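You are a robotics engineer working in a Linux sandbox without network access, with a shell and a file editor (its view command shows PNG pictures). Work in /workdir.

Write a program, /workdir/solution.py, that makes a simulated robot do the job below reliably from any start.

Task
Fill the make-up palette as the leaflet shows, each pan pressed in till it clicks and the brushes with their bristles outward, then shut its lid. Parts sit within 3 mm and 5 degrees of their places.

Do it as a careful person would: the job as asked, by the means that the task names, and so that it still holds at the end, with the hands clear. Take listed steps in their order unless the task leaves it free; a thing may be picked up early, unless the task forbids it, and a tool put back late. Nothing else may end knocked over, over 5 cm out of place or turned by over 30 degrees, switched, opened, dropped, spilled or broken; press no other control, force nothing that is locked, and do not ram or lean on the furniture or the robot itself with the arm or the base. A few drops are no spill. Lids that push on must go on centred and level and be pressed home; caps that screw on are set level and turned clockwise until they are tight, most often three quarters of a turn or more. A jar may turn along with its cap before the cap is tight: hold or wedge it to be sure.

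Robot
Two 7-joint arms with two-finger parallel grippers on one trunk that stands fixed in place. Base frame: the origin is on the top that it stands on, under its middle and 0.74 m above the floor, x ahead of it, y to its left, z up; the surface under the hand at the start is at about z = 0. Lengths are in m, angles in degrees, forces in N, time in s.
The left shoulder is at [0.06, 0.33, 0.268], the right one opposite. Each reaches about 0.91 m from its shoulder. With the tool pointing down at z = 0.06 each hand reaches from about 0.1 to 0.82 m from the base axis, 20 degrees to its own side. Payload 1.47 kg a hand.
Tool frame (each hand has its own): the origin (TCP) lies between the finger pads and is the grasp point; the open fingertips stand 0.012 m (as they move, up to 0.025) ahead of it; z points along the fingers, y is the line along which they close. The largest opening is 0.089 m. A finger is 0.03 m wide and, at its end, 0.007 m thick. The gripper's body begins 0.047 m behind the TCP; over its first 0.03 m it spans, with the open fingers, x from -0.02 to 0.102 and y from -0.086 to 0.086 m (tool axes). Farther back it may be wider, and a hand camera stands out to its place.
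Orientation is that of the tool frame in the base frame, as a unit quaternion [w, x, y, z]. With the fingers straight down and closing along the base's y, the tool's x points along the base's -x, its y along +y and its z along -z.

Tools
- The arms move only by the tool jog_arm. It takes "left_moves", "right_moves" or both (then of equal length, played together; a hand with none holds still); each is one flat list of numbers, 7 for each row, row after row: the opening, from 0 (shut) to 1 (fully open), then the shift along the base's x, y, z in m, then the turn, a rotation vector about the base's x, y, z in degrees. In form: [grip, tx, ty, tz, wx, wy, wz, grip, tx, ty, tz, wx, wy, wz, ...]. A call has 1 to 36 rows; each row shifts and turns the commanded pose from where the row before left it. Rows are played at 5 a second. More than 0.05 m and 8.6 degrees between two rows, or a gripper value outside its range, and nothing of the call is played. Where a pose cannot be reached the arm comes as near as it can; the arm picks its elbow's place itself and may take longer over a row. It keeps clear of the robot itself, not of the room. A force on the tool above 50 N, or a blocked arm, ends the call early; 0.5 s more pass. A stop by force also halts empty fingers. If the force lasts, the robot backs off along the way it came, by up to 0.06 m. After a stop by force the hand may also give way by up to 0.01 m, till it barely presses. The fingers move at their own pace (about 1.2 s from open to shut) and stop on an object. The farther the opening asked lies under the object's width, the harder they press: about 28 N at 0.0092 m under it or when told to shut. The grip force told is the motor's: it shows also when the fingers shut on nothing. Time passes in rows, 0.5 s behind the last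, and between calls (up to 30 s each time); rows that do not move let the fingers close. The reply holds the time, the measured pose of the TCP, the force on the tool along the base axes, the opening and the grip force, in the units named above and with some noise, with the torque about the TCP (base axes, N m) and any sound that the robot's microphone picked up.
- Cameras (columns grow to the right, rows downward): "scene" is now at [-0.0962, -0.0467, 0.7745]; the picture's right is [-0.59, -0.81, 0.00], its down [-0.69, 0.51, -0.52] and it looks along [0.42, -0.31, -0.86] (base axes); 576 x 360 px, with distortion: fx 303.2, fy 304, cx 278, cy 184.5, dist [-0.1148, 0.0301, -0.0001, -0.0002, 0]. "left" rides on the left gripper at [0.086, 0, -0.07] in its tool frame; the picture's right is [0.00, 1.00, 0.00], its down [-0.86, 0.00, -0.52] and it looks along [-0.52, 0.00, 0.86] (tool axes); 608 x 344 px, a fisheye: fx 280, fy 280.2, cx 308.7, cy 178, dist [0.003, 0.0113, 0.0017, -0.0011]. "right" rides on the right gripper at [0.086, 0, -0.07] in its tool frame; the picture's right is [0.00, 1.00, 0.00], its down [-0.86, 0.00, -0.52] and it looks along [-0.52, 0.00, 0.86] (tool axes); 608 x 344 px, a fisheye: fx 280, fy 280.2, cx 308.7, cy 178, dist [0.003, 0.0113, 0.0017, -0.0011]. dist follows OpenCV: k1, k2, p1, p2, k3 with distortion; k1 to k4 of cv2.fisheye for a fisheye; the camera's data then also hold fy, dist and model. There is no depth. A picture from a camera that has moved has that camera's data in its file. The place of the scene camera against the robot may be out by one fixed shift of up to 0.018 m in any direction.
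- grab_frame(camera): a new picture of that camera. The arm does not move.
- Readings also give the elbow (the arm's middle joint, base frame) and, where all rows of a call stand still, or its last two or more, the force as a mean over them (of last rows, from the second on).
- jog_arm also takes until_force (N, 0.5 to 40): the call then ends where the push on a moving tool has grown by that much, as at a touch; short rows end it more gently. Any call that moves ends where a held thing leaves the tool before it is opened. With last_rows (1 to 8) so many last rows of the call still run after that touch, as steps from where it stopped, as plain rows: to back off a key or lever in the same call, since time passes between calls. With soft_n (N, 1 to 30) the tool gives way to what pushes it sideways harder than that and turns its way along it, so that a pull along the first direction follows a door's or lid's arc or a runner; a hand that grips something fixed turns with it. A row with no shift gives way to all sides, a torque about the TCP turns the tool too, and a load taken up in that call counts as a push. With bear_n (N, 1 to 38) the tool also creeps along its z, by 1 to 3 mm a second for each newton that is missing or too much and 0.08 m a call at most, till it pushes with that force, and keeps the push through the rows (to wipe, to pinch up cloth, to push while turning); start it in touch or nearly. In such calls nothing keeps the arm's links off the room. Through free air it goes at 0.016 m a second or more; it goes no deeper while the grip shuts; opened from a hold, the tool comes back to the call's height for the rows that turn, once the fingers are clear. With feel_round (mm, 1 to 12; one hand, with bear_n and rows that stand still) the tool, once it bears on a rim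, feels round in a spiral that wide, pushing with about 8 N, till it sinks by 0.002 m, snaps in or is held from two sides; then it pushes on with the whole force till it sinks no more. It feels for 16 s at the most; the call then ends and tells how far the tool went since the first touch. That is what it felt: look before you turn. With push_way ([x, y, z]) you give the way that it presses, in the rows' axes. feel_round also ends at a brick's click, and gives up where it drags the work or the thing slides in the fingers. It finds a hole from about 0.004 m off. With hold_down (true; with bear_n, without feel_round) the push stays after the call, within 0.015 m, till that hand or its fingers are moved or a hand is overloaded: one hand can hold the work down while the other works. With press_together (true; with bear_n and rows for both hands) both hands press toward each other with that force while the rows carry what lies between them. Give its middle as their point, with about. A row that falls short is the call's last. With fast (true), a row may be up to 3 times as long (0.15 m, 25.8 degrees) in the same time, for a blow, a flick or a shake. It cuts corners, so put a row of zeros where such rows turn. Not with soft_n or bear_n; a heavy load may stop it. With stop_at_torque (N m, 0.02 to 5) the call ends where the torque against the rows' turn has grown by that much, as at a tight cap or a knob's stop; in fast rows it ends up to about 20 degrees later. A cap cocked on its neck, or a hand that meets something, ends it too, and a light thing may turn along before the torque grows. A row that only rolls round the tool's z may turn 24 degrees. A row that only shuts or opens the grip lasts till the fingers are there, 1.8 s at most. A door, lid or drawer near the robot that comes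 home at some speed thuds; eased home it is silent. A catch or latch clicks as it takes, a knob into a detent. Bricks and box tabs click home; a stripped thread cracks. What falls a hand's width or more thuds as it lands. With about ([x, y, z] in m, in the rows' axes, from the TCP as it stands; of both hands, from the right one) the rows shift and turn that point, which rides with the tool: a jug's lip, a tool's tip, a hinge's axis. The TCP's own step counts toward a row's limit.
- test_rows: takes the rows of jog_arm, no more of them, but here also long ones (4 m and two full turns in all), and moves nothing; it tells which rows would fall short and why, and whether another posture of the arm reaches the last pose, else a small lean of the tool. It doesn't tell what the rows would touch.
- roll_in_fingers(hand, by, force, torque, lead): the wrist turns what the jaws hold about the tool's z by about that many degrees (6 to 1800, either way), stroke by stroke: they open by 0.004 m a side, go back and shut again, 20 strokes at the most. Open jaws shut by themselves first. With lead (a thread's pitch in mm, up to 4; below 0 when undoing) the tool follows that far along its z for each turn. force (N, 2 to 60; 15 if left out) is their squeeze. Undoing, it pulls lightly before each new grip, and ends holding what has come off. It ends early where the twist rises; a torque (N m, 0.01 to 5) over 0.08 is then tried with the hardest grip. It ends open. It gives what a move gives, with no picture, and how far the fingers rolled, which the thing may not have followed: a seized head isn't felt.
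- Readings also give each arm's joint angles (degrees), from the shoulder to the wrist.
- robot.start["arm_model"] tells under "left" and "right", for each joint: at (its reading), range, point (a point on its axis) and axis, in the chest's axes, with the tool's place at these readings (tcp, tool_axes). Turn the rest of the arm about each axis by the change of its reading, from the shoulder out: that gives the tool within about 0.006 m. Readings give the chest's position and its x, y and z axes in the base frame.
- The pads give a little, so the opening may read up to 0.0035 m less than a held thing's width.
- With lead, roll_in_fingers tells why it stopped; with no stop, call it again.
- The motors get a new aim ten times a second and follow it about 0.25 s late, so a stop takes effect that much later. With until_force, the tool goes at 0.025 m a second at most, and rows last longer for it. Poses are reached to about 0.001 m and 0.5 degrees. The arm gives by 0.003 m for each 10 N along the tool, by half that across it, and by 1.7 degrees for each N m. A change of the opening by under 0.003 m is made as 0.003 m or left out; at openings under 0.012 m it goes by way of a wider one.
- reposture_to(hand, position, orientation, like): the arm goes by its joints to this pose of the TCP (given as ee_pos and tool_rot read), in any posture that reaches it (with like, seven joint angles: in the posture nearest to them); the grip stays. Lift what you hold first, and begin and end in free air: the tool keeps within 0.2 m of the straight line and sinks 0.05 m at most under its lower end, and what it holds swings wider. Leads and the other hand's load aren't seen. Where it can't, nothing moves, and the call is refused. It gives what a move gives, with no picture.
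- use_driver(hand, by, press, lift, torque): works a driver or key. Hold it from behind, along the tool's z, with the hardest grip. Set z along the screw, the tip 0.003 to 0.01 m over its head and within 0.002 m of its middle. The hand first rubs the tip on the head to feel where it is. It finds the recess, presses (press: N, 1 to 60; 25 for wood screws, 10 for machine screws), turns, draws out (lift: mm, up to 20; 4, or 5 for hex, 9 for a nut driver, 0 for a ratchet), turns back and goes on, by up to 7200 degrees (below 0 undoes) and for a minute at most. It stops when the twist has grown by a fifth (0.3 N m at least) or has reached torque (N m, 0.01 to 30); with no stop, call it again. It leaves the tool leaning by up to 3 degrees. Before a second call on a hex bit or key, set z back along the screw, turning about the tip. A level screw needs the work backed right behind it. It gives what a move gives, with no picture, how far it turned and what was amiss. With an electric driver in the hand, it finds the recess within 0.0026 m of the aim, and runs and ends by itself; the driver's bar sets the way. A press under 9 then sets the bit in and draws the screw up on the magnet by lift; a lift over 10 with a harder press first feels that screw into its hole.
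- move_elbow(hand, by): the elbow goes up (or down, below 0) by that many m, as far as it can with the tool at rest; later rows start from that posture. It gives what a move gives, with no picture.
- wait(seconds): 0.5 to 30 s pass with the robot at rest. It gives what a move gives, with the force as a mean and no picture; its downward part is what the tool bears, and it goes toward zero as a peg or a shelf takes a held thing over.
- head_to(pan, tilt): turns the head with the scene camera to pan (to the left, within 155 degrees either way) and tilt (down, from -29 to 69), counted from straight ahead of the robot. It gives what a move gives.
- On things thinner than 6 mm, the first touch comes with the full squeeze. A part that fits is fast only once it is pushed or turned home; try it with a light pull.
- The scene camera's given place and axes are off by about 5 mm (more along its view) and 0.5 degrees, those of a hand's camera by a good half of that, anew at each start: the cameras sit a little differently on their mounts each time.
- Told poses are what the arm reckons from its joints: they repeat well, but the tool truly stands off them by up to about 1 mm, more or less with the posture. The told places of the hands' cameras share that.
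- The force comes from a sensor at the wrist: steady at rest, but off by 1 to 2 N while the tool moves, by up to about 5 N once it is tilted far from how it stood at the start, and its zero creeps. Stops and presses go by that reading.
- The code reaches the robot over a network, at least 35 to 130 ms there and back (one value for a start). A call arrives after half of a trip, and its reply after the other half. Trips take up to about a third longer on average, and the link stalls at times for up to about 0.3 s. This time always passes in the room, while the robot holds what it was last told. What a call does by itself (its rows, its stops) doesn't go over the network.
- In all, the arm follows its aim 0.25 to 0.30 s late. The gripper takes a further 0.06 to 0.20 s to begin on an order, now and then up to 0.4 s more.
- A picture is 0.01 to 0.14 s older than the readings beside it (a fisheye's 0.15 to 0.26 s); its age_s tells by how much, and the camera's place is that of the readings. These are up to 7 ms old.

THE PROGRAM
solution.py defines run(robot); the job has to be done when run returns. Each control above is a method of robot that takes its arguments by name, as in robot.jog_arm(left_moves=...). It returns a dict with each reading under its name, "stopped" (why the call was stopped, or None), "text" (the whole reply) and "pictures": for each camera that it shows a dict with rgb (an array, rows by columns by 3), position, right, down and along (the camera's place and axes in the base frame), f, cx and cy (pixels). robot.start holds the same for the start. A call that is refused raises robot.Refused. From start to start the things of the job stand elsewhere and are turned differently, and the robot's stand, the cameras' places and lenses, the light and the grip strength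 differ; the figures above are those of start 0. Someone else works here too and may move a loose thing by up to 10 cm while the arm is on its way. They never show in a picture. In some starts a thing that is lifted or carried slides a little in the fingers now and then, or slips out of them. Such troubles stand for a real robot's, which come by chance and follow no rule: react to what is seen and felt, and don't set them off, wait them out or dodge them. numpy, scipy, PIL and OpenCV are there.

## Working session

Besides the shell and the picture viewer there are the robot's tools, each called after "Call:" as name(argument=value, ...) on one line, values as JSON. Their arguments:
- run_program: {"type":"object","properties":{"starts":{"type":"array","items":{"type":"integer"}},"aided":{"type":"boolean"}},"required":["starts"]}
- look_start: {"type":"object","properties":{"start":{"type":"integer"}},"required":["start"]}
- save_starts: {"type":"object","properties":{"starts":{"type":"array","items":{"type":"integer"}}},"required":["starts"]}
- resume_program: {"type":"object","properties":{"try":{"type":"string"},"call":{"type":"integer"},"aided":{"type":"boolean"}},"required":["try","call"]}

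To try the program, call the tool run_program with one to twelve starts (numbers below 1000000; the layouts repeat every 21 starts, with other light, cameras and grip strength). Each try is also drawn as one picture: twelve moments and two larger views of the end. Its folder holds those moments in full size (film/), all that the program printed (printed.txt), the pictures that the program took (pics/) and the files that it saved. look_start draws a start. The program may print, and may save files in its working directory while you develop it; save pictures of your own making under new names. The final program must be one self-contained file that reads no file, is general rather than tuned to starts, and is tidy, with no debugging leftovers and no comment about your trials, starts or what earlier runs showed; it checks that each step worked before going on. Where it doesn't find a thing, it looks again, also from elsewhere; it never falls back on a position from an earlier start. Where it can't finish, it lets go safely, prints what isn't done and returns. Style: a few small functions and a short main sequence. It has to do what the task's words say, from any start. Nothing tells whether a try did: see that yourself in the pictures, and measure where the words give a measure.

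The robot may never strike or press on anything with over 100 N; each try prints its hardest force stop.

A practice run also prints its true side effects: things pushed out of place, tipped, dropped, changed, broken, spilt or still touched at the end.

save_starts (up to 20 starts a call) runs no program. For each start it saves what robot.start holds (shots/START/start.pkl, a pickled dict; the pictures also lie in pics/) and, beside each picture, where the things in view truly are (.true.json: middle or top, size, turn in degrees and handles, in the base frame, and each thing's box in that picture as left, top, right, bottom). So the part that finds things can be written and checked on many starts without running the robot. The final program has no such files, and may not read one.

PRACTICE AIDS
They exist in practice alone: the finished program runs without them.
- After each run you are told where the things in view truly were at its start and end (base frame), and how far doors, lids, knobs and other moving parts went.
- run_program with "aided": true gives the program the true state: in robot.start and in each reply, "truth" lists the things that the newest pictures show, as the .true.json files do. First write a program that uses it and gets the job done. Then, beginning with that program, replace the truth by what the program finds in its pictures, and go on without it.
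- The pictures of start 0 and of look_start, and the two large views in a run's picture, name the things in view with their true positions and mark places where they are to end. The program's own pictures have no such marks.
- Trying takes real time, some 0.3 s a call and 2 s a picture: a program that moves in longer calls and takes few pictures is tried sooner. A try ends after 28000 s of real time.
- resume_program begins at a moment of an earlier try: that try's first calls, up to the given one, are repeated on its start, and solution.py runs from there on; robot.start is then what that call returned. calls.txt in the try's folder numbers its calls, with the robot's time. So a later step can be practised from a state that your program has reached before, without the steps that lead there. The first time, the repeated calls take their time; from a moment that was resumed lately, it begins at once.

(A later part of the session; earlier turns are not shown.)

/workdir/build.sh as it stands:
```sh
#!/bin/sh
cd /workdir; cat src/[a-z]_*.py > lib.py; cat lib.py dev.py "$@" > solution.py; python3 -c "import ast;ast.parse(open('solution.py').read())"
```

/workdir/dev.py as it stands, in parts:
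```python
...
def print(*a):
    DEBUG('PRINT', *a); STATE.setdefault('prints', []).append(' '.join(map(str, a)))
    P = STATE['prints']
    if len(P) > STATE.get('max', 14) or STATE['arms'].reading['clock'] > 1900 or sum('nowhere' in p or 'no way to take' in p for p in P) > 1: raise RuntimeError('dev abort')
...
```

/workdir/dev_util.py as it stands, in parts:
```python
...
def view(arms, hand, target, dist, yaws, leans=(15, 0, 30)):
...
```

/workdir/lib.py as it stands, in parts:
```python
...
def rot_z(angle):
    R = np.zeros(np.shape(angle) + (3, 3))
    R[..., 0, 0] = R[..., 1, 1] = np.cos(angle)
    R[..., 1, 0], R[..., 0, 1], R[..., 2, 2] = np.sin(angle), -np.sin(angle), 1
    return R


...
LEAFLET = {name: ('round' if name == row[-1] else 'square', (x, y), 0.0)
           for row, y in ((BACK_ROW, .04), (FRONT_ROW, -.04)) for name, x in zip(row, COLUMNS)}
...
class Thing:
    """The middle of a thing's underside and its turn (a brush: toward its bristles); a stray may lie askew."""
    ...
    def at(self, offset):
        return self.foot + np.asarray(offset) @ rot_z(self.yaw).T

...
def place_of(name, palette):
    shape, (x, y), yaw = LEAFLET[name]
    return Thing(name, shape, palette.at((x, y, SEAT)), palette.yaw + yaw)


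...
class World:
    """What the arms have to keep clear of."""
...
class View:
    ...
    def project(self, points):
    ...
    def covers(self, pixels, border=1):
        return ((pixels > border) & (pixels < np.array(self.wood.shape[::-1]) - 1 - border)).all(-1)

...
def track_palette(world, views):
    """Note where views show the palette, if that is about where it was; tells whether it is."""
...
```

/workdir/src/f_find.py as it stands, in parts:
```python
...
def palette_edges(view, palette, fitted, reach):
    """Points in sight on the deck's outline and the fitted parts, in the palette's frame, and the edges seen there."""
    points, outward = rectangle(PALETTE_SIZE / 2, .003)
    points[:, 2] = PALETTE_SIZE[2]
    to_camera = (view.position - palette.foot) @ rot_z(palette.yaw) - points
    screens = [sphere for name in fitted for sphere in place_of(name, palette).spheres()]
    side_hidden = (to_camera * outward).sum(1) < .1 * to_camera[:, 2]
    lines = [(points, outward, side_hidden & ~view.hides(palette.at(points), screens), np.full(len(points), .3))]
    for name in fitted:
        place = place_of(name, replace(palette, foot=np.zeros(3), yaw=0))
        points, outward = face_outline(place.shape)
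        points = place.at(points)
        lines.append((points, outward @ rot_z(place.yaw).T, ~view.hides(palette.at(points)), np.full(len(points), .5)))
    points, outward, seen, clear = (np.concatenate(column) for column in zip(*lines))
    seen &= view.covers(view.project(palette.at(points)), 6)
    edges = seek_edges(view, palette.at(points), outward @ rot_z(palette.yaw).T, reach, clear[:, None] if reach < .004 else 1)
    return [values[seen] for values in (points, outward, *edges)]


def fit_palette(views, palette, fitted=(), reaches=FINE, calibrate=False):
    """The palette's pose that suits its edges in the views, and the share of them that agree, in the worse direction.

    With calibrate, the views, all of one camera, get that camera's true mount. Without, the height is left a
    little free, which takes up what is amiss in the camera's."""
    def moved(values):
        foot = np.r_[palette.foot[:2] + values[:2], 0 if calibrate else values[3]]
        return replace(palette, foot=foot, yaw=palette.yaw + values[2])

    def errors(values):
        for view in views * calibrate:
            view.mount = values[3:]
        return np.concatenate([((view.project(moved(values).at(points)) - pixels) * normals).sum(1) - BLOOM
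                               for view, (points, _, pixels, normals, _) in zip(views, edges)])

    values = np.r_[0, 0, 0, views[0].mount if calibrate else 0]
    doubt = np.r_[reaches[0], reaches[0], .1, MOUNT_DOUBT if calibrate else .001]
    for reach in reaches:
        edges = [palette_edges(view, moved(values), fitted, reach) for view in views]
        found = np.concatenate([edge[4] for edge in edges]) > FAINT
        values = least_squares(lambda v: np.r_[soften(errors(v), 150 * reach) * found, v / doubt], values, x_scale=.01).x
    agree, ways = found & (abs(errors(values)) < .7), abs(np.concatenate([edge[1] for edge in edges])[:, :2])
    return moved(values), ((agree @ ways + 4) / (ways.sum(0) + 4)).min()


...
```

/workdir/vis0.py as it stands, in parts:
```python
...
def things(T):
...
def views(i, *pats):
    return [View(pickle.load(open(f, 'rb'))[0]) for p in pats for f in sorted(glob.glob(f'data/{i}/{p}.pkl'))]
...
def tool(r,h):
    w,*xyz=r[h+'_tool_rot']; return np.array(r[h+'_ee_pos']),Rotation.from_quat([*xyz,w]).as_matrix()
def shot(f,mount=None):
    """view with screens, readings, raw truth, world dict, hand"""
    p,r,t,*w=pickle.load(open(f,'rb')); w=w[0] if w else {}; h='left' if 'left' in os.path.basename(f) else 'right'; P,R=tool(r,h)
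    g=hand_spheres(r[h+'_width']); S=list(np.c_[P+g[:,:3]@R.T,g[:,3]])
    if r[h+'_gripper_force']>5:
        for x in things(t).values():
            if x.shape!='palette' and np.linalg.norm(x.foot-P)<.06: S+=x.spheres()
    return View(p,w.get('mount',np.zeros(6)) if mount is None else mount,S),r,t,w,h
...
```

View /workdir/pics/m.png

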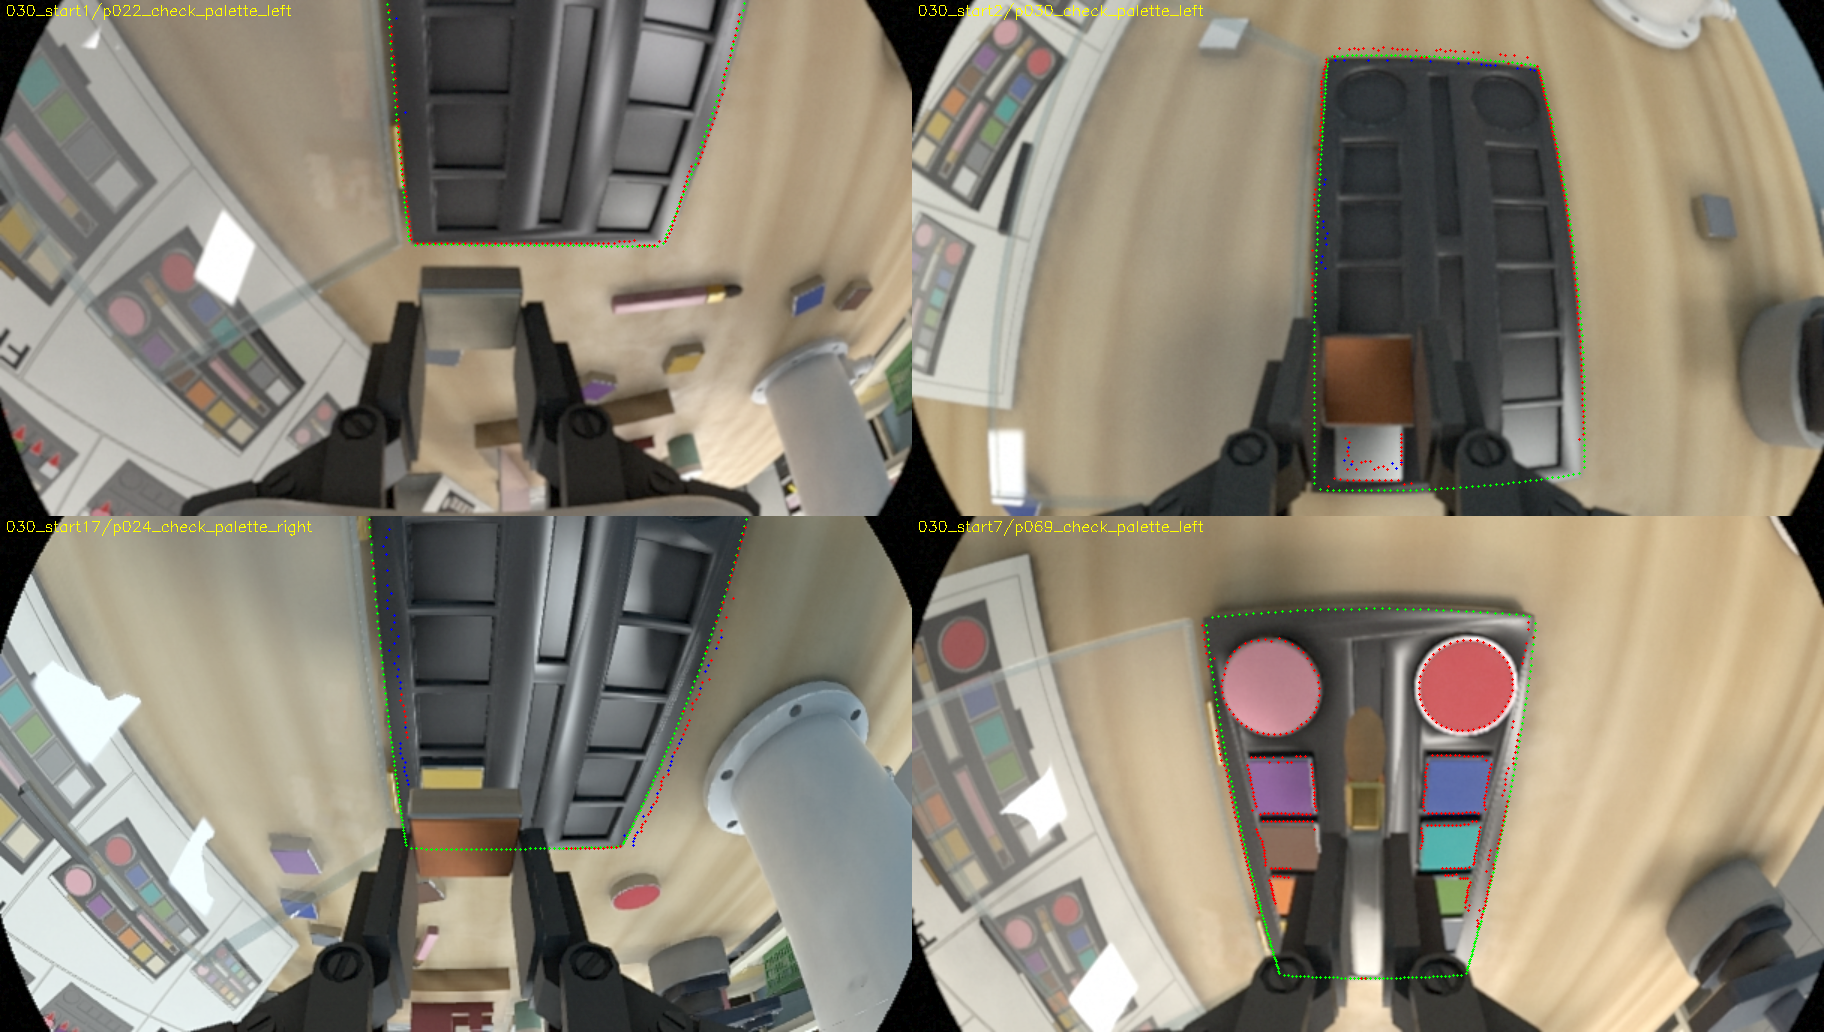

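```bash
cd /workdir && cat > t43.py <<'E'
# palette tracking on saved check pictures: error at the hand (u,v), prior vs fit
from vis0 import *
import sys,lib
rows=[]
for f in sorted(glob.glob(sys.argv[1]+'/p*check_palette*')):
    v,r,t,w,h=shot(f); v.screens=list(w['screens']); T=things(t)
    if 'palette' not in T: continue
    W=World(); W.fitted=w['fitted']; W.palette=Thing('palette','palette',*w['palette']); P,R=tool(r,h)
    tp=T['palette']; name=[n for n in LEAFLET if n not in w['fitted']][0]
    e=lambda p:((place_of(name,p).foot-place_of(name,tp).foot)@rot_z(tp.yaw))[:2]*1e3
    e0=e(W.palette); shares=[]
    fp=lib.fit_palette
    def spy(*a,**k):
        r=fp(*a,**k); shares.append(round(r[1],2)); return r
    lib.fit_palette=spy; ok=lib.track_palette(W,[v]); lib.fit_palette=fp
    lean=np.degrees(np.arcsin(R[2,0])); rows.append((f[9:21]+f.split('/')[-1][:4],name[:4],round(lean),P[2]<.075,e0,e(W.palette),ok,shares))
E=np.array([r[5] for r in rows if r[6]]); print(len(rows),'accepted',len(E),'rms',np.sqrt((E**2).mean(0)).round(2),'>2.5:',(abs(E)>2.5).sum(0),'>3.5',(abs(E)>3.5).sum(0),'share pct',np.percentile([r[7][-1] for r in rows if r[6]],[2,10,50]).round(2))
for r in rows:
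    if not r[6] or abs(r[5]).max()>2.7: print(*r[:3],'hover' if r[3] else 'look',r[4].round(1),r[5].round(1),r[6],*r[7])
E
python3 - <<'E'
def sub(path, old, new, count=1):
    s=open(path).read(); assert old in s, (path, old[:60]); open(path,'w').write(s.replace(old,new,count))
F='src/f_find.py'
sub(F,"""    seen &= view.covers(view.project(palette.at(points)), 6)
""","""    to_camera = (view.position - palette.foot) @ rot_z(palette.yaw) - points
    seen &= view.covers(view.project(palette.at(points)), 6) & (abs((to_camera * outward).sum(1)) < to_camera[:, 2])
""")
sub(F,"""    agree, ways = found & (abs(errors(values)) < .7), abs(np.concatenate([edge[1] for edge in edges])[:, :2])
""","""    tolerance = .4 + .0005 * views[0].picture['f'] / np.linalg.norm(views[0].position - palette.foot)
    agree, ways = found & (abs(errors(values)) < tolerance), abs(np.concatenate([edge[1] for edge in edges])[:, :2])
""")
E
python3 t43.py 'runs/030_start*' | head -1; ./build.sh; python3 t43.py 'runs/030_start*'
```

```text
152 accepted 144 rms [1.5  1.17] >2.5: [6 5] >3.5 [5 1] share pct [0.46 0.52 0.66]
152 accepted 147 rms [1.42 1.18] >2.5: [5 6] >3.5 [3 1] share pct [0.52 0.57 0.74]
start1/p052_p052 copp -15 hover [-0.5 -1.1] [-0.5 -1.1] False 0.35 0.35
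start1/p061_p061 coco -15 hover [-1.1 -1.2] [-1.1 -1.2] False 0.42 0.42
start17/p021p021 gilt -15 look [-1.9 -3. ] [-2.8 -0.8] True 0.94
start17/p022p022 gilt -15 hover [-2.4 -0.8] [-2.7 -0.5] True 0.57
start17/p025p025 copp -15 hover [ 8.1 -0. ] [8.1 0. ] True 0.94
start17/p073p073 slat -15 look [ -0.  -24.5] [ -0.  -24.5] False 0.18 0.17
start2/p030_p030 copp 45 look [ 3.1 -0.7] [5.6 1.6] True 0.61
start2/p031_p031 copp 45 hover [5.6 1.6] [4.3 1.2] True 0.54
start3/p046_p046 peta 0 look [-1.  1.] [-1.7  3. ] True 0.85
start3/p047_p047 peta 0 hover [-1.7  3. ] [-1.5  2.9] True 0.74
start3/p070_p070 popp 45 look [ 1.2 -0.2] [0.9 3.6] True 0.75
start3/p071_p071 popp 45 hover [0.9 3.7] [0.6 3.2] True 0.82
start3/p078_p078 whit -15 look [-0.5  2.3] [-0.5  2.3] False 0.39 0.39
start7/p070_p070 whit 0 hover [0.4 1.1] [0.4 1.1] False 0.44 0.37
```

```bash
cd /workdir && ls && wc -l src/*.py dev.py
```

```text
boundary.pkl
build.sh
carve.py
carved.pkl
carveshow.py
data
dev.py
dev_run.py
dev_util.py
dump.py
f1.txt
f2.txt
fake.py
feas.py
feas2.py
feas3.py
ins.pkl
kin.py
kin0.py
lay.py
lg.sh
lib.py
mont.py
oldlib.py
ov.py
ovp.py
pics
probe_samples.pkl
runs
shots
sm.py
sm.sh
solution.py
src
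src_bak1
src_bak2
start0
t1.py
t10.py
t11.py
t12.py
t13.py
t14.py
t2.py
t20.py
t21.py
t22.py
t23.py
t24.py
t25.py
t26.py
t27.py
t28.py
t29.py
t3.py
t30.py
t31.py
t32.py
t33.py
t34.py
t35.py
t36.py
t37.py
t38.py
t39.py
t4.py
t40.py
t41.py
t42.py
t43.py
t5.py
t6.py
t7.py
t8.py
t9.py
truth.py
util.py
vis0.py
x_feel.py
x_hop.py
x_probe.py
x_res.py
x_settle.py
x_slip.py
x_walk.py
   47 src/a_head.py
  141 src/b_kin.py
  230 src/c_world.py
  164 src/d_arm.py
   92 src/e_view.py
  118 src/f_find.py
  146 src/f_parts.py
  201 src/g_plan.py
  450 src/h_job.py
  103 dev.py
 1692 total
```

```bash
cd /workdir && cat src/a_head.py src/b_kin.py src/c_world.py
```

```text
"""Fill the make-up palette as its leaflet shows and shut the lid."""
import copy
import itertools
from dataclasses import dataclass, replace

import cv2
import numpy as np
from scipy import ndimage
from scipy.optimize import least_squares, linear_sum_assignment
from scipy.sparse.csgraph import dijkstra
from scipy.spatial.distance import cdist
from scipy.spatial.transform import Rotation

X, Y, Z = np.eye(3)


class Failed(Exception):
    """A step did not work."""


def unit(v):
    return v / np.maximum(np.linalg.norm(v, axis=-1, keepdims=True), 1e-12)


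def wrap(angle, period=2 * np.pi):
    return (angle + period / 2) % period - period / 2


def rot_z(angle):
    R = np.zeros(np.shape(angle) + (3, 3))
    R[..., 0, 0] = R[..., 1, 1] = np.cos(angle)
    R[..., 1, 0], R[..., 0, 1], R[..., 2, 2] = np.sin(angle), -np.sin(angle), 1
    return R


def rot(vector):
    return Rotation.from_rotvec(vector).as_matrix()


def grid(corner, step, shape):
    return corner + step * np.moveaxis(np.indices(shape), 0, -1)


def tool_axes(yaw, lean=0.0):
    """Fingers down, camera on the side opposite to yaw; a positive lean raises the camera."""
    return rot_z(yaw) @ np.diag([-1.0, 1, -1]) @ rot(lean * Y)


# ---------------------------------------------------------------- the robot's build

HANDS = ('left', 'right')
BASE = {'left': np.array([.06, .33, 0]), 'right': np.array([.06, -.33, 0])}
JOINT_ORIGIN = np.array([(0, 0, .268), (0, 0, 0), (0, -.293, 0), (.0525, 0, 0),
                         (.0775, -.3425, 0), (0, 0, 0), (.076, .097, 0)])
JOINT_TWIST = [rot(np.radians(a) * X) for a in (0, -90, 90, 90, 90, 90, -90)]
JOINT_SIGN = {'left': np.array([-1, 1, -1, -1, -1, 1, -1]), 'right': np.array([1, 1, 1, -1, 1, 1, 1])}
JOINT_ZERO = np.array([0, 0, 0, 180, 0, 0, 0])
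JOINT_RANGE = np.radians([(-171, 171), (-112, 114), (-171, 171), (4, 155), (-171, 171), (-90, 172), (-171, 171)])
JOINT_WEIGHT = np.array([1, 1, .8, .8, .5, .5, .2])
FLANGE = .1498
MAX_OPENING = .089
PAD_HALF = .016


def chain(start, end, radius, step=.03):
    """Spheres (x, y, z, radius) along a line."""
    count = int(np.ceil(np.linalg.norm(np.subtract(end, start)) / step)) + 1
    return [(*centre, radius) for centre in np.linspace(start, end, count)]


LINK_SPHERES = [
    chain((0, 0, .1), (0, 0, .16), .061) + chain((.018, 0, 0), (.018, 0, .1), .068)
    + chain((-.035, 0, 0), (-.035, 0, .1), .068),
    chain((0, 0, -.1), (0, 0, -.02), .058) + chain((0, -.01, 0), (0, .04, 0), .06),
    chain((0, 0, .04), (0, 0, .075), .056) + chain((0, -.03, .072), (0, -.1, .065), .05)
    + chain((0, -.12, .04), (0, -.17, 0), .052),
    chain((0, 0, -.11), (.03, 0, -.04), .052) + chain((.0525, 0, 0), (.0525, -.03, 0), .054),
    chain((0, 0, .03), (0, 0, .065), .054) + chain((.02, -.015, .065), (.0775, -.06, .06), .048)
    + chain((.0775, -.08, .045), (.0775, -.15, 0), .048),
    chain((0, 0, -.18), (0, 0, -.12), .045) + chain((0, .02, -.1), (0, .06, -.05), .04)
    + chain((0, .06, -.025), (0, .06, 0), .04),
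    chain((0, 0, -.02), (0, 0, .02), .044) + chain((.03, 0, 0), (.076, 0, 0), .044)
    + chain((.076, .03, 0), (.076, .08, 0), .044)]
LINK_OF = np.concatenate([[link] * len(spheres) for link, spheres in enumerate(LINK_SPHERES)])
ARM_SPHERES = np.concatenate(LINK_SPHERES)
MAST_SPHERES = np.array(
    chain((0, 0, .01), (0, 0, .035), .052) + chain((0, 0, .06), (0, 0, .11), .036)
    + chain((-.1, 0, .13), (.035, 0, .13), .034, .02) + chain((-.07, 0, .16), (-.13, 0, .7), .04)
    + chain((-.11, -.03, .76), (-.11, .03, .76), .07))


def fingertip(opening):
    """How far the fingertips stand ahead of the TCP."""
    return np.sqrt(.055 ** 2 - (opening / 2 - .009) ** 2) - .0297


def hand_spheres(opening):
    """The gripper and its camera in the tool frame."""
    tip, gap = fingertip(opening), opening / 2
    spheres = [(0, 0, -.15, .042), (-.042, 0, -.1, .024), (.093, 0, -.083, .024),
               (.065, 0, -.105, .018), (.045, 0, -.12, .018)]
    for side in (-1, 1):
        spheres += [(0, side * .02, -.072, .028), (0, side * .012, -.11, .036), (0, side * .035, -.092, .022),
                    (0, side * (gap + .026), tip - .083, .017), (0, side * (gap + .025), tip - .061, .014)]
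        for out, back, radius in ((.0035, .0035, .0035), (.0035, .009, .0035), (.0055, .017, .0055),
                                  (.0055, .027, .0055), (.009, .037, .009), (.013, .047, .012)):
            y, x = side * (gap + out), PAD_HALF - radius
            spheres += chain((-x, y, tip - back), (x, y, tip - back), radius, 2 * radius)
    return np.array(spheres)


def link_frames(hand, Q):
    """Origins and axes of the base and the seven links for each posture; the last origin is the TCP."""
    Q = np.atleast_2d(Q)
    origins, axes = [np.tile(BASE[hand], (len(Q), 1))], [np.tile(np.eye(3), (len(Q), 1, 1))]
    for joint in range(7):
        origins.append(origins[-1] + axes[-1] @ JOINT_ORIGIN[joint])
        axes.append(axes[-1] @ JOINT_TWIST[joint] @ rot_z(Q[:, joint]))
    origins[7] = origins[7] + FLANGE * axes[7][:, :, 2]
    return np.stack(origins, 1), np.stack(axes, 1)


def tool_pose(hand, q):
    origins, axes = link_frames(hand, q)
    return origins[0, 7], axes[0, 7]


def body_spheres(hand, Q, gripper):
    """Centres (posture, sphere, xyz), radii and link numbers of the whole arm."""
    origins, axes = link_frames(hand, Q)
    spheres, links = np.vstack([ARM_SPHERES, gripper]), np.r_[LINK_OF, [7] * len(gripper)]
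    centres = [origins[:, [link]] + spheres[links == link, :3] @ axes[:, link].swapaxes(1, 2) for link in range(8)]
    return np.concatenate(centres, 1), spheres[:, 3], links


def within_range(Q):
    return ((Q > JOINT_RANGE[:, 0]) & (Q < JOINT_RANGE[:, 1])).all(-1)


def strain(Q):
    """How awkward postures are: twisted, folded or near the joints' ends."""
    return (.3 * abs(Q[..., [2, 4]]).sum(-1) + 2 * np.maximum(abs(Q[..., [1, 2, 4]]) - 1.5, 0).sum(-1)
            + 4 * np.maximum(.3 - Q[..., 3], 0) + 2 * np.maximum(abs(Q) - 2.7, 0).sum(-1))


def postures(hand, p, R):
    """The postures that put the TCP at a pose, in closed form for a sweep of the last joint."""
    q7 = np.radians(np.arange(-168, 169, 3.0))
    R6 = R @ rot_z(-q7) @ JOINT_TWIST[6].T
    wrist = p - FLANGE * R[:, 2] - R6 @ JOINT_ORIGIN[6] - BASE[hand] - JOINT_ORIGIN[0]
    upper, fore = np.array([.0525, 0, .293]), JOINT_ORIGIN[4]
    a, b = np.linalg.norm(upper), np.linalg.norm(fore)
    bend = ((wrist ** 2).sum(1) - a * a - b * b) / (2 * a * b)
    q4 = np.pi - np.arccos(np.clip(bend, -1, 1)) - np.arcsin(upper[0] / a) - np.arcsin(fore[0] / b)
    R34 = JOINT_TWIST[3] @ rot_z(q4)
    line, line3, forearm3 = unit(wrist), unit(upper + R34 @ fore), R34 @ -Y
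    normal3, axis6 = np.cross(line3, Y), R6[:, :, 2]
    along = (axis6 * line).sum(1)
    across = axis6 - along[:, None] * line
    swing = -(forearm3 * line3).sum(1) * along / ((forearm3 * normal3).sum(1) * np.linalg.norm(across, axis=1) + 1e-12)
    solved, swing, found = (abs(bend) < 1) & (abs(swing) < 1), np.clip(swing, -1, 1)[:, None], []
    for side, flip in itertools.product((1, -1), (0, 1)):
        normal = swing * unit(across) + side * np.sqrt(1 - swing ** 2) * np.cross(line, unit(across))
        R3 = (np.stack([line, normal, np.cross(line, normal)], 2)
              @ np.stack([line3, normal3, np.cross(line3, normal3)], 1))
        M = (R3 @ R34 @ JOINT_TWIST[4]).swapaxes(1, 2) @ R6
        Q = np.stack([wrap(np.arctan2(R3[:, 1, 2], R3[:, 0, 2]) + flip * np.pi),
                      np.arccos(np.clip(R3[:, 2, 2], -1, 1)) * (1 - 2 * flip),
                      wrap(np.arctan2(R3[:, 2, 1], -R3[:, 2, 0]) + flip * np.pi), q4,
                      np.arctan2(M[:, 0, 2], -M[:, 1, 2]), np.arctan2(M[:, 2, 0], M[:, 2, 1]), q7], 1)
        found.append(Q[solved & within_range(Q)])
    return np.concatenate(found)


def follow(hand, Q, poses):
    """Postures (pose, posture, joint) as the TCP is jogged through poses with the least joint motion."""
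    track = []
    for point, R in poses:
        for _ in range(2):
            origins, axes = link_frames(hand, Q)
            joints = axes[:, 1:, :, 2]
            jacobian = np.concatenate([np.cross(joints, origins[:, 7:] - origins[:, 1:]), joints], 2).swapaxes(1, 2)
            turn = Rotation.from_matrix(R @ axes[:, 7].swapaxes(1, 2)).as_rotvec()
            error = np.c_[point - origins[:, 7], turn][..., None]
            Q = Q + (jacobian * np.linalg.solve(jacobian @ jacobian.swapaxes(1, 2) + 1e-7 * np.eye(6), error)).sum(1)
        track.append(Q)
    return np.array(track)


# ---------------------------------------------------------------- the work

PALETTE_SIZE = np.array([.244, .136, .013])
HINGE = np.array([0, .07, .013])
LID_LENGTH, LID_DEPTH, LID_OPEN = .138, .012, np.radians(140)
SEAT = .008
SIZES = {'square': np.array([.03, .03, .012]), 'round': np.array([.042, .042, .012]),
         'brush': np.array([.1, .01, .01])}
BACK_ROW = ('champagne', 'gilt', 'copper', 'cocoa', 'plum', 'petal')
FRONT_ROW = ('frost', 'slate', 'moss', 'lagoon', 'navy', 'poppy')
COLUMNS = (-.098, -.0625, -.027, .0085, .044, .091)
# The leaflet, in its order: each part's shape, place and turn in the palette's frame (y toward the hinge).
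LEAFLET = {name: ('round' if name == row[-1] else 'square', (x, y), 0.0)
           for row, y in ((BACK_ROW, .04), (FRONT_ROW, -.04)) for name, x in zip(row, COLUMNS)}
LEAFLET.update({'pink brush': ('brush', (-.058, 0), np.pi), 'white brush': ('brush', (.058, 0), 0.0)})


@dataclass
class Thing:
    """The middle of a thing's underside and its turn (a brush: toward its bristles); a stray may lie askew."""
    name: str
    shape: str
    foot: np.ndarray
    yaw: float
    stray: bool = False

    @property
    def size(self):
        return SIZES.get(self.shape, PALETTE_SIZE)

    def at(self, offset):
        return self.foot + np.asarray(offset) @ rot_z(self.yaw).T

    def spheres(self, origin=0, axes=np.eye(3)):
        length, width, height = self.size
        return [(*(self.at((x, 0, height / 2)) - origin) @ axes, width / 2)
                for x in np.linspace(-1, 1, round(length / width)) * (length - width) / 2]

    def box(self):
        return self.at(self.size[2] / 2 * Z), rot_z(self.yaw), self.size / 2


def place_of(name, palette):
    shape, (x, y), yaw = LEAFLET[name]
    return Thing(name, shape, palette.at((x, y, SEAT)), palette.yaw + yaw)


def lid_frame(palette, angle):
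    """The hinge's middle and the lid's axes: along the hinge, from the free edge to it, and outward."""
    return palette.at(HINGE), rot_z(palette.yaw) @ rot(-angle * X)


def box_distance(points, box):
    centre, axes, half = box
    over = abs((points - centre) @ axes) - half
    return np.linalg.norm(np.maximum(over, 0), axis=-1) + np.minimum(over.max(-1), 0)


PARK = {'left': np.radians([60, -20, 0, 75, 0, 95, 0]), 'right': np.radians([0, -20, 0, 140, 0, 90, 0])}
# How far the arm sweeps for a radian of each joint; the room wanted at wall, table, surroundings, work and robot.
SWEEP, ROOMY = np.array([.6, .6, .4, .5, .25, .25, .1]), np.array([.025, .012, .012, .012, .03])
# How much of the margin from each of these may be given up where there is no other way.
SLACK = np.array([.003, 0, .004, 0, .008])
GRID_CORNER, GRID_STEP, GRID_SHAPE = np.array([-.2, -1.0, 0]), .01, (105, 180, 45)


class World:
    """What the arms have to keep clear of."""

    def __init__(self):
        self.wall, self.far_wall = -np.inf, np.inf
        self.field = None
        self.palette = None
        self.palette_lost = self.palette_fresh = self.palette_shifted = False
        self.lid = LID_OPEN
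        self.parts = {}
        self.fitted = []
        self.last_seen = np.array([.25, -.2, 0])
        self.posture = {}
        self.shunned = []
        self.random = np.random.default_rng(0)

    def with_lid(self, angle):
        world = copy.copy(self)
        world.lid = angle
        return world

    def lose(self, name):
        self.last_seen = self.parts.pop(name).foot

    def move_palette(self, palette):
        self.palette = replace(palette, foot=palette.foot * (1, 1, 0))
        self.parts.update({name: place_of(name, self.palette) for name in self.fitted})

    def set_heights(self, heights):
        """Take a height map for the surroundings, without the things and the robot, which are known better."""
        cells = grid(GRID_CORNER, GRID_STEP, GRID_SHAPE)
        floor = cells[:, :, 0]
        known = (floor[..., 0] < -.06) | (floor[..., 1] < self.wall + .025)
        for foot in (*BASE.values(), np.zeros(3)):
            known |= np.linalg.norm(floor - foot, axis=-1) < .115
        for box in self.boxes(['lid']):
            distance = box_distance(floor, box)
            known |= (distance < .005) | (distance < .03) & (heights < .07)
        self.field = (ndimage.distance_transform_edt(cells[..., 2] >= (heights * ~known)[..., None]) - .5) * GRID_STEP
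        self.heights = heights * ~known

    def boxes(self, skip):
        boxes = {name: part.box() for name, part in self.parts.items()}
        if self.palette:
            hinge, axes = lid_frame(self.palette, self.lid)
            half = np.array([PALETTE_SIZE[0], LID_LENGTH, LID_DEPTH]) / 2
            boxes.update(palette=self.palette.box(), lid=(hinge + axes @ (half * (0, -1, 1)), axes, half))
        return [box for name, box in boxes.items() if name not in skip]

    def around(self, points):
        """The distance from the surroundings, which are all lower than 0.3 m."""
        cells = np.moveaxis((points - GRID_CORNER) / GRID_STEP, -1, 0)
        return np.maximum(ndimage.map_coordinates(self.field, cells, order=1, mode='nearest'), points[..., 2] - .3)

    def room(self, centres, radii, skip):
        """Clearance of spheres from the wall, the table, the surroundings and the work."""
        work = np.full(centres.shape[:-1], .05) + radii
        low = centres[..., 2] - radii < .2
        for box in self.boxes(skip):
            work[low] = np.minimum(work[low], box_distance(centres[low], box))
        walls = np.minimum(centres[..., 1] - self.wall - .008, self.far_wall - centres[..., 0])
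        gaps = (walls, centres[..., 2], self.around(centres), work)
        return np.stack([(gap - radii).min(-1) for gap in gaps], -1)

    def clearance(self, hand, Q, gripper, skip=(), others=PARK):
        """Spare distance (posture, kind of obstacle) beyond a margin that grows with the thickness of the link."""
        centres, radii, links = body_spheres(hand, Q, gripper)
        padded = radii + np.minimum(.25 * radii, .012)
        other = HANDS[hand == 'left']
        idle, idle_radii, _ = body_spheres(other, others[other], hand_spheres(MAX_OPENING))
        fixed = np.vstack([np.c_[idle[0], idle_radii], MAST_SPHERES]) + (0, 0, 0, .008)
        moving = links >= 2
        robot = (cdist(centres[:, moving].reshape(-1, 3), fixed[:, :3]) - fixed[:, 3]).min(1)
        robot = (robot.reshape(len(centres), -1) - padded[moving]).min(1)
        for outer, inner in ((links >= 5, links <= 2), (links == 7, (links == 3) | (links == 4))):
            apart = np.linalg.norm(centres[:, outer, None] - centres[:, None, inner], axis=-1)
            robot = np.minimum(robot, (apart - padded[outer, None] - radii[inner]).min((1, 2)))
        return np.c_[self.room(centres[:, moving], padded[moving], skip), robot]

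    def hand_fits(self, poses, gripper, skip):
        centres = np.array([p + gripper[:, :3] @ R.T for p, R in poses])
        return (self.room(centres, gripper[:, 3] * 1.25, skip) >= -SLACK[:4]).all()

    def reach(self, hand, poses, gripper, skip=(), onward=()):
        """The cost and first posture of the best way to jog the TCP through poses, then back and onward; or None."""
        way = [*poses[::-1], *onward]
        if not self.hand_fits(way, gripper, skip) or not len(Q := postures(hand, *way[0])):
            return None
        track = follow(hand, Q[strain(Q) < strain(Q).min() + 4], way)
        first, ends = track[len(poses) - 1], track[[0, -1]]
        cost = .15 * abs(first - self.posture[hand]) @ JOINT_WEIGHT + .3 * (abs(first[:, 1]) < .07) + strain(track).max(0)
        for q in self.shunned:
            cost += 3 * np.exp(-2 * (((track - q) * JOINT_WEIGHT) ** 2).sum(2).min(0))
        sound = within_range(track).all(0) & (abs(np.diff(track, axis=0, prepend=track[:1])).max((0, 2)) < .25)
        order, found = np.argsort(np.where(sound, cost, np.inf))[:sound.sum()], []
        for batch in (order[start:start + 24] for start in range(0, len(order), 24)):
            if any(total < cost[batch[0]] + 1 for total, _ in found):
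                break
            spare = np.minimum(*(self.clearance(hand, Q, gripper, skip) for Q in ends[:, batch]))
            ranked = [i for i in np.argsort(cost[batch] + crowding(spare)) if (spare[i] >= -SLACK).all()]
            for index in batch[ranked[::len(ranked) // 4 + 1]]:
                least = self.clearance(hand, track[:, index], gripper, skip).min(0)
                if (least >= -SLACK).all():
                    found.append((cost[index] + crowding(least), first[index]))
                    break
        return min(found, key=lambda way: way[0], default=None)

    def route(self, hand, goal, gripper, refused):
        """Postures between which the joints can go straight to the goal, off the refused moves; or None."""
        start, random = self.posture[hand], self.random
        ends = np.array([start, goal])
        spare = self.clearance(hand, ends, gripper, (), self.posture) - .003

        def free(Q):
            needed = np.minimum((spare + widening * (abs(Q[:, None] - ends) @ SWEEP)[..., None]).min(1), ROOMY)
            clear = (self.clearance(hand, Q, gripper, (), self.posture) >= needed).all(1) & within_range(Q * .98)
            for a, b in refused:
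                clear &= abs(Q - (a + b) / 2) @ SWEEP > .3 * abs(b - a) @ SWEEP
            return clear

        nodes = [start, goal]
        for q in ends:
            p, R = tool_pose(hand, q)
            nodes += list(follow(hand, q[None], [(p + up * Z, R) for up in np.arange(.03, .25, .03)])[1::2, 0])
        nodes = np.array(nodes)
        for widening, spreads in ((.05, (0, .15, .3, .5)), (0, (.3, .7, 1))):
            checked = {}
            for spread in spreads:
                if spread:
                    extra = start + random.random((120, 1)) * (goal - start) + random.normal(0, spread, (120, 7))
                    nodes = np.vstack([nodes, extra[free(extra)][:30]])
                if path := shortest_free(nodes, free, checked):
                    return nodes[path]
        return None


def crowding(spare):
    """The cost of coming close to the walls, the surroundings or the robot."""
    return (25 * np.maximum(.03 - spare, 0) + 400 * np.maximum(-spare, 0))[..., [0, 2, 4]].sum(-1)


def shortest_free(nodes, free, checked):
    """The shortest chain of nodes from the first to the second whose straight pieces are all free, or None."""
    length = cdist(nodes * JOINT_WEIGHT, nodes * JOINT_WEIGHT) + .15
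    for (i, j), is_free in checked.items():
        length[i, j] = length[j, i] = length[i, j] * is_free
    for _ in range(120):
        previous = dijkstra(length, indices=1, return_predecessors=True)[1]
        path = [0, previous[0]]
        while path[-1] > 1:
            path.append(previous[path[-1]])
        if path[-1] < 0:
            return None
        for i, j in itertools.pairwise(path):
            if (i, j) not in checked:
                Q = np.linspace(nodes[i], nodes[j], int(abs(nodes[j] - nodes[i]) @ SWEEP / .02) + 8)
                checked[i, j] = free(Q[3::6]).all() and free(Q).all()
            if not checked[i, j]:
                length[i, j] = length[j, i] = 0
                break
        else:
            return path
    return None
```

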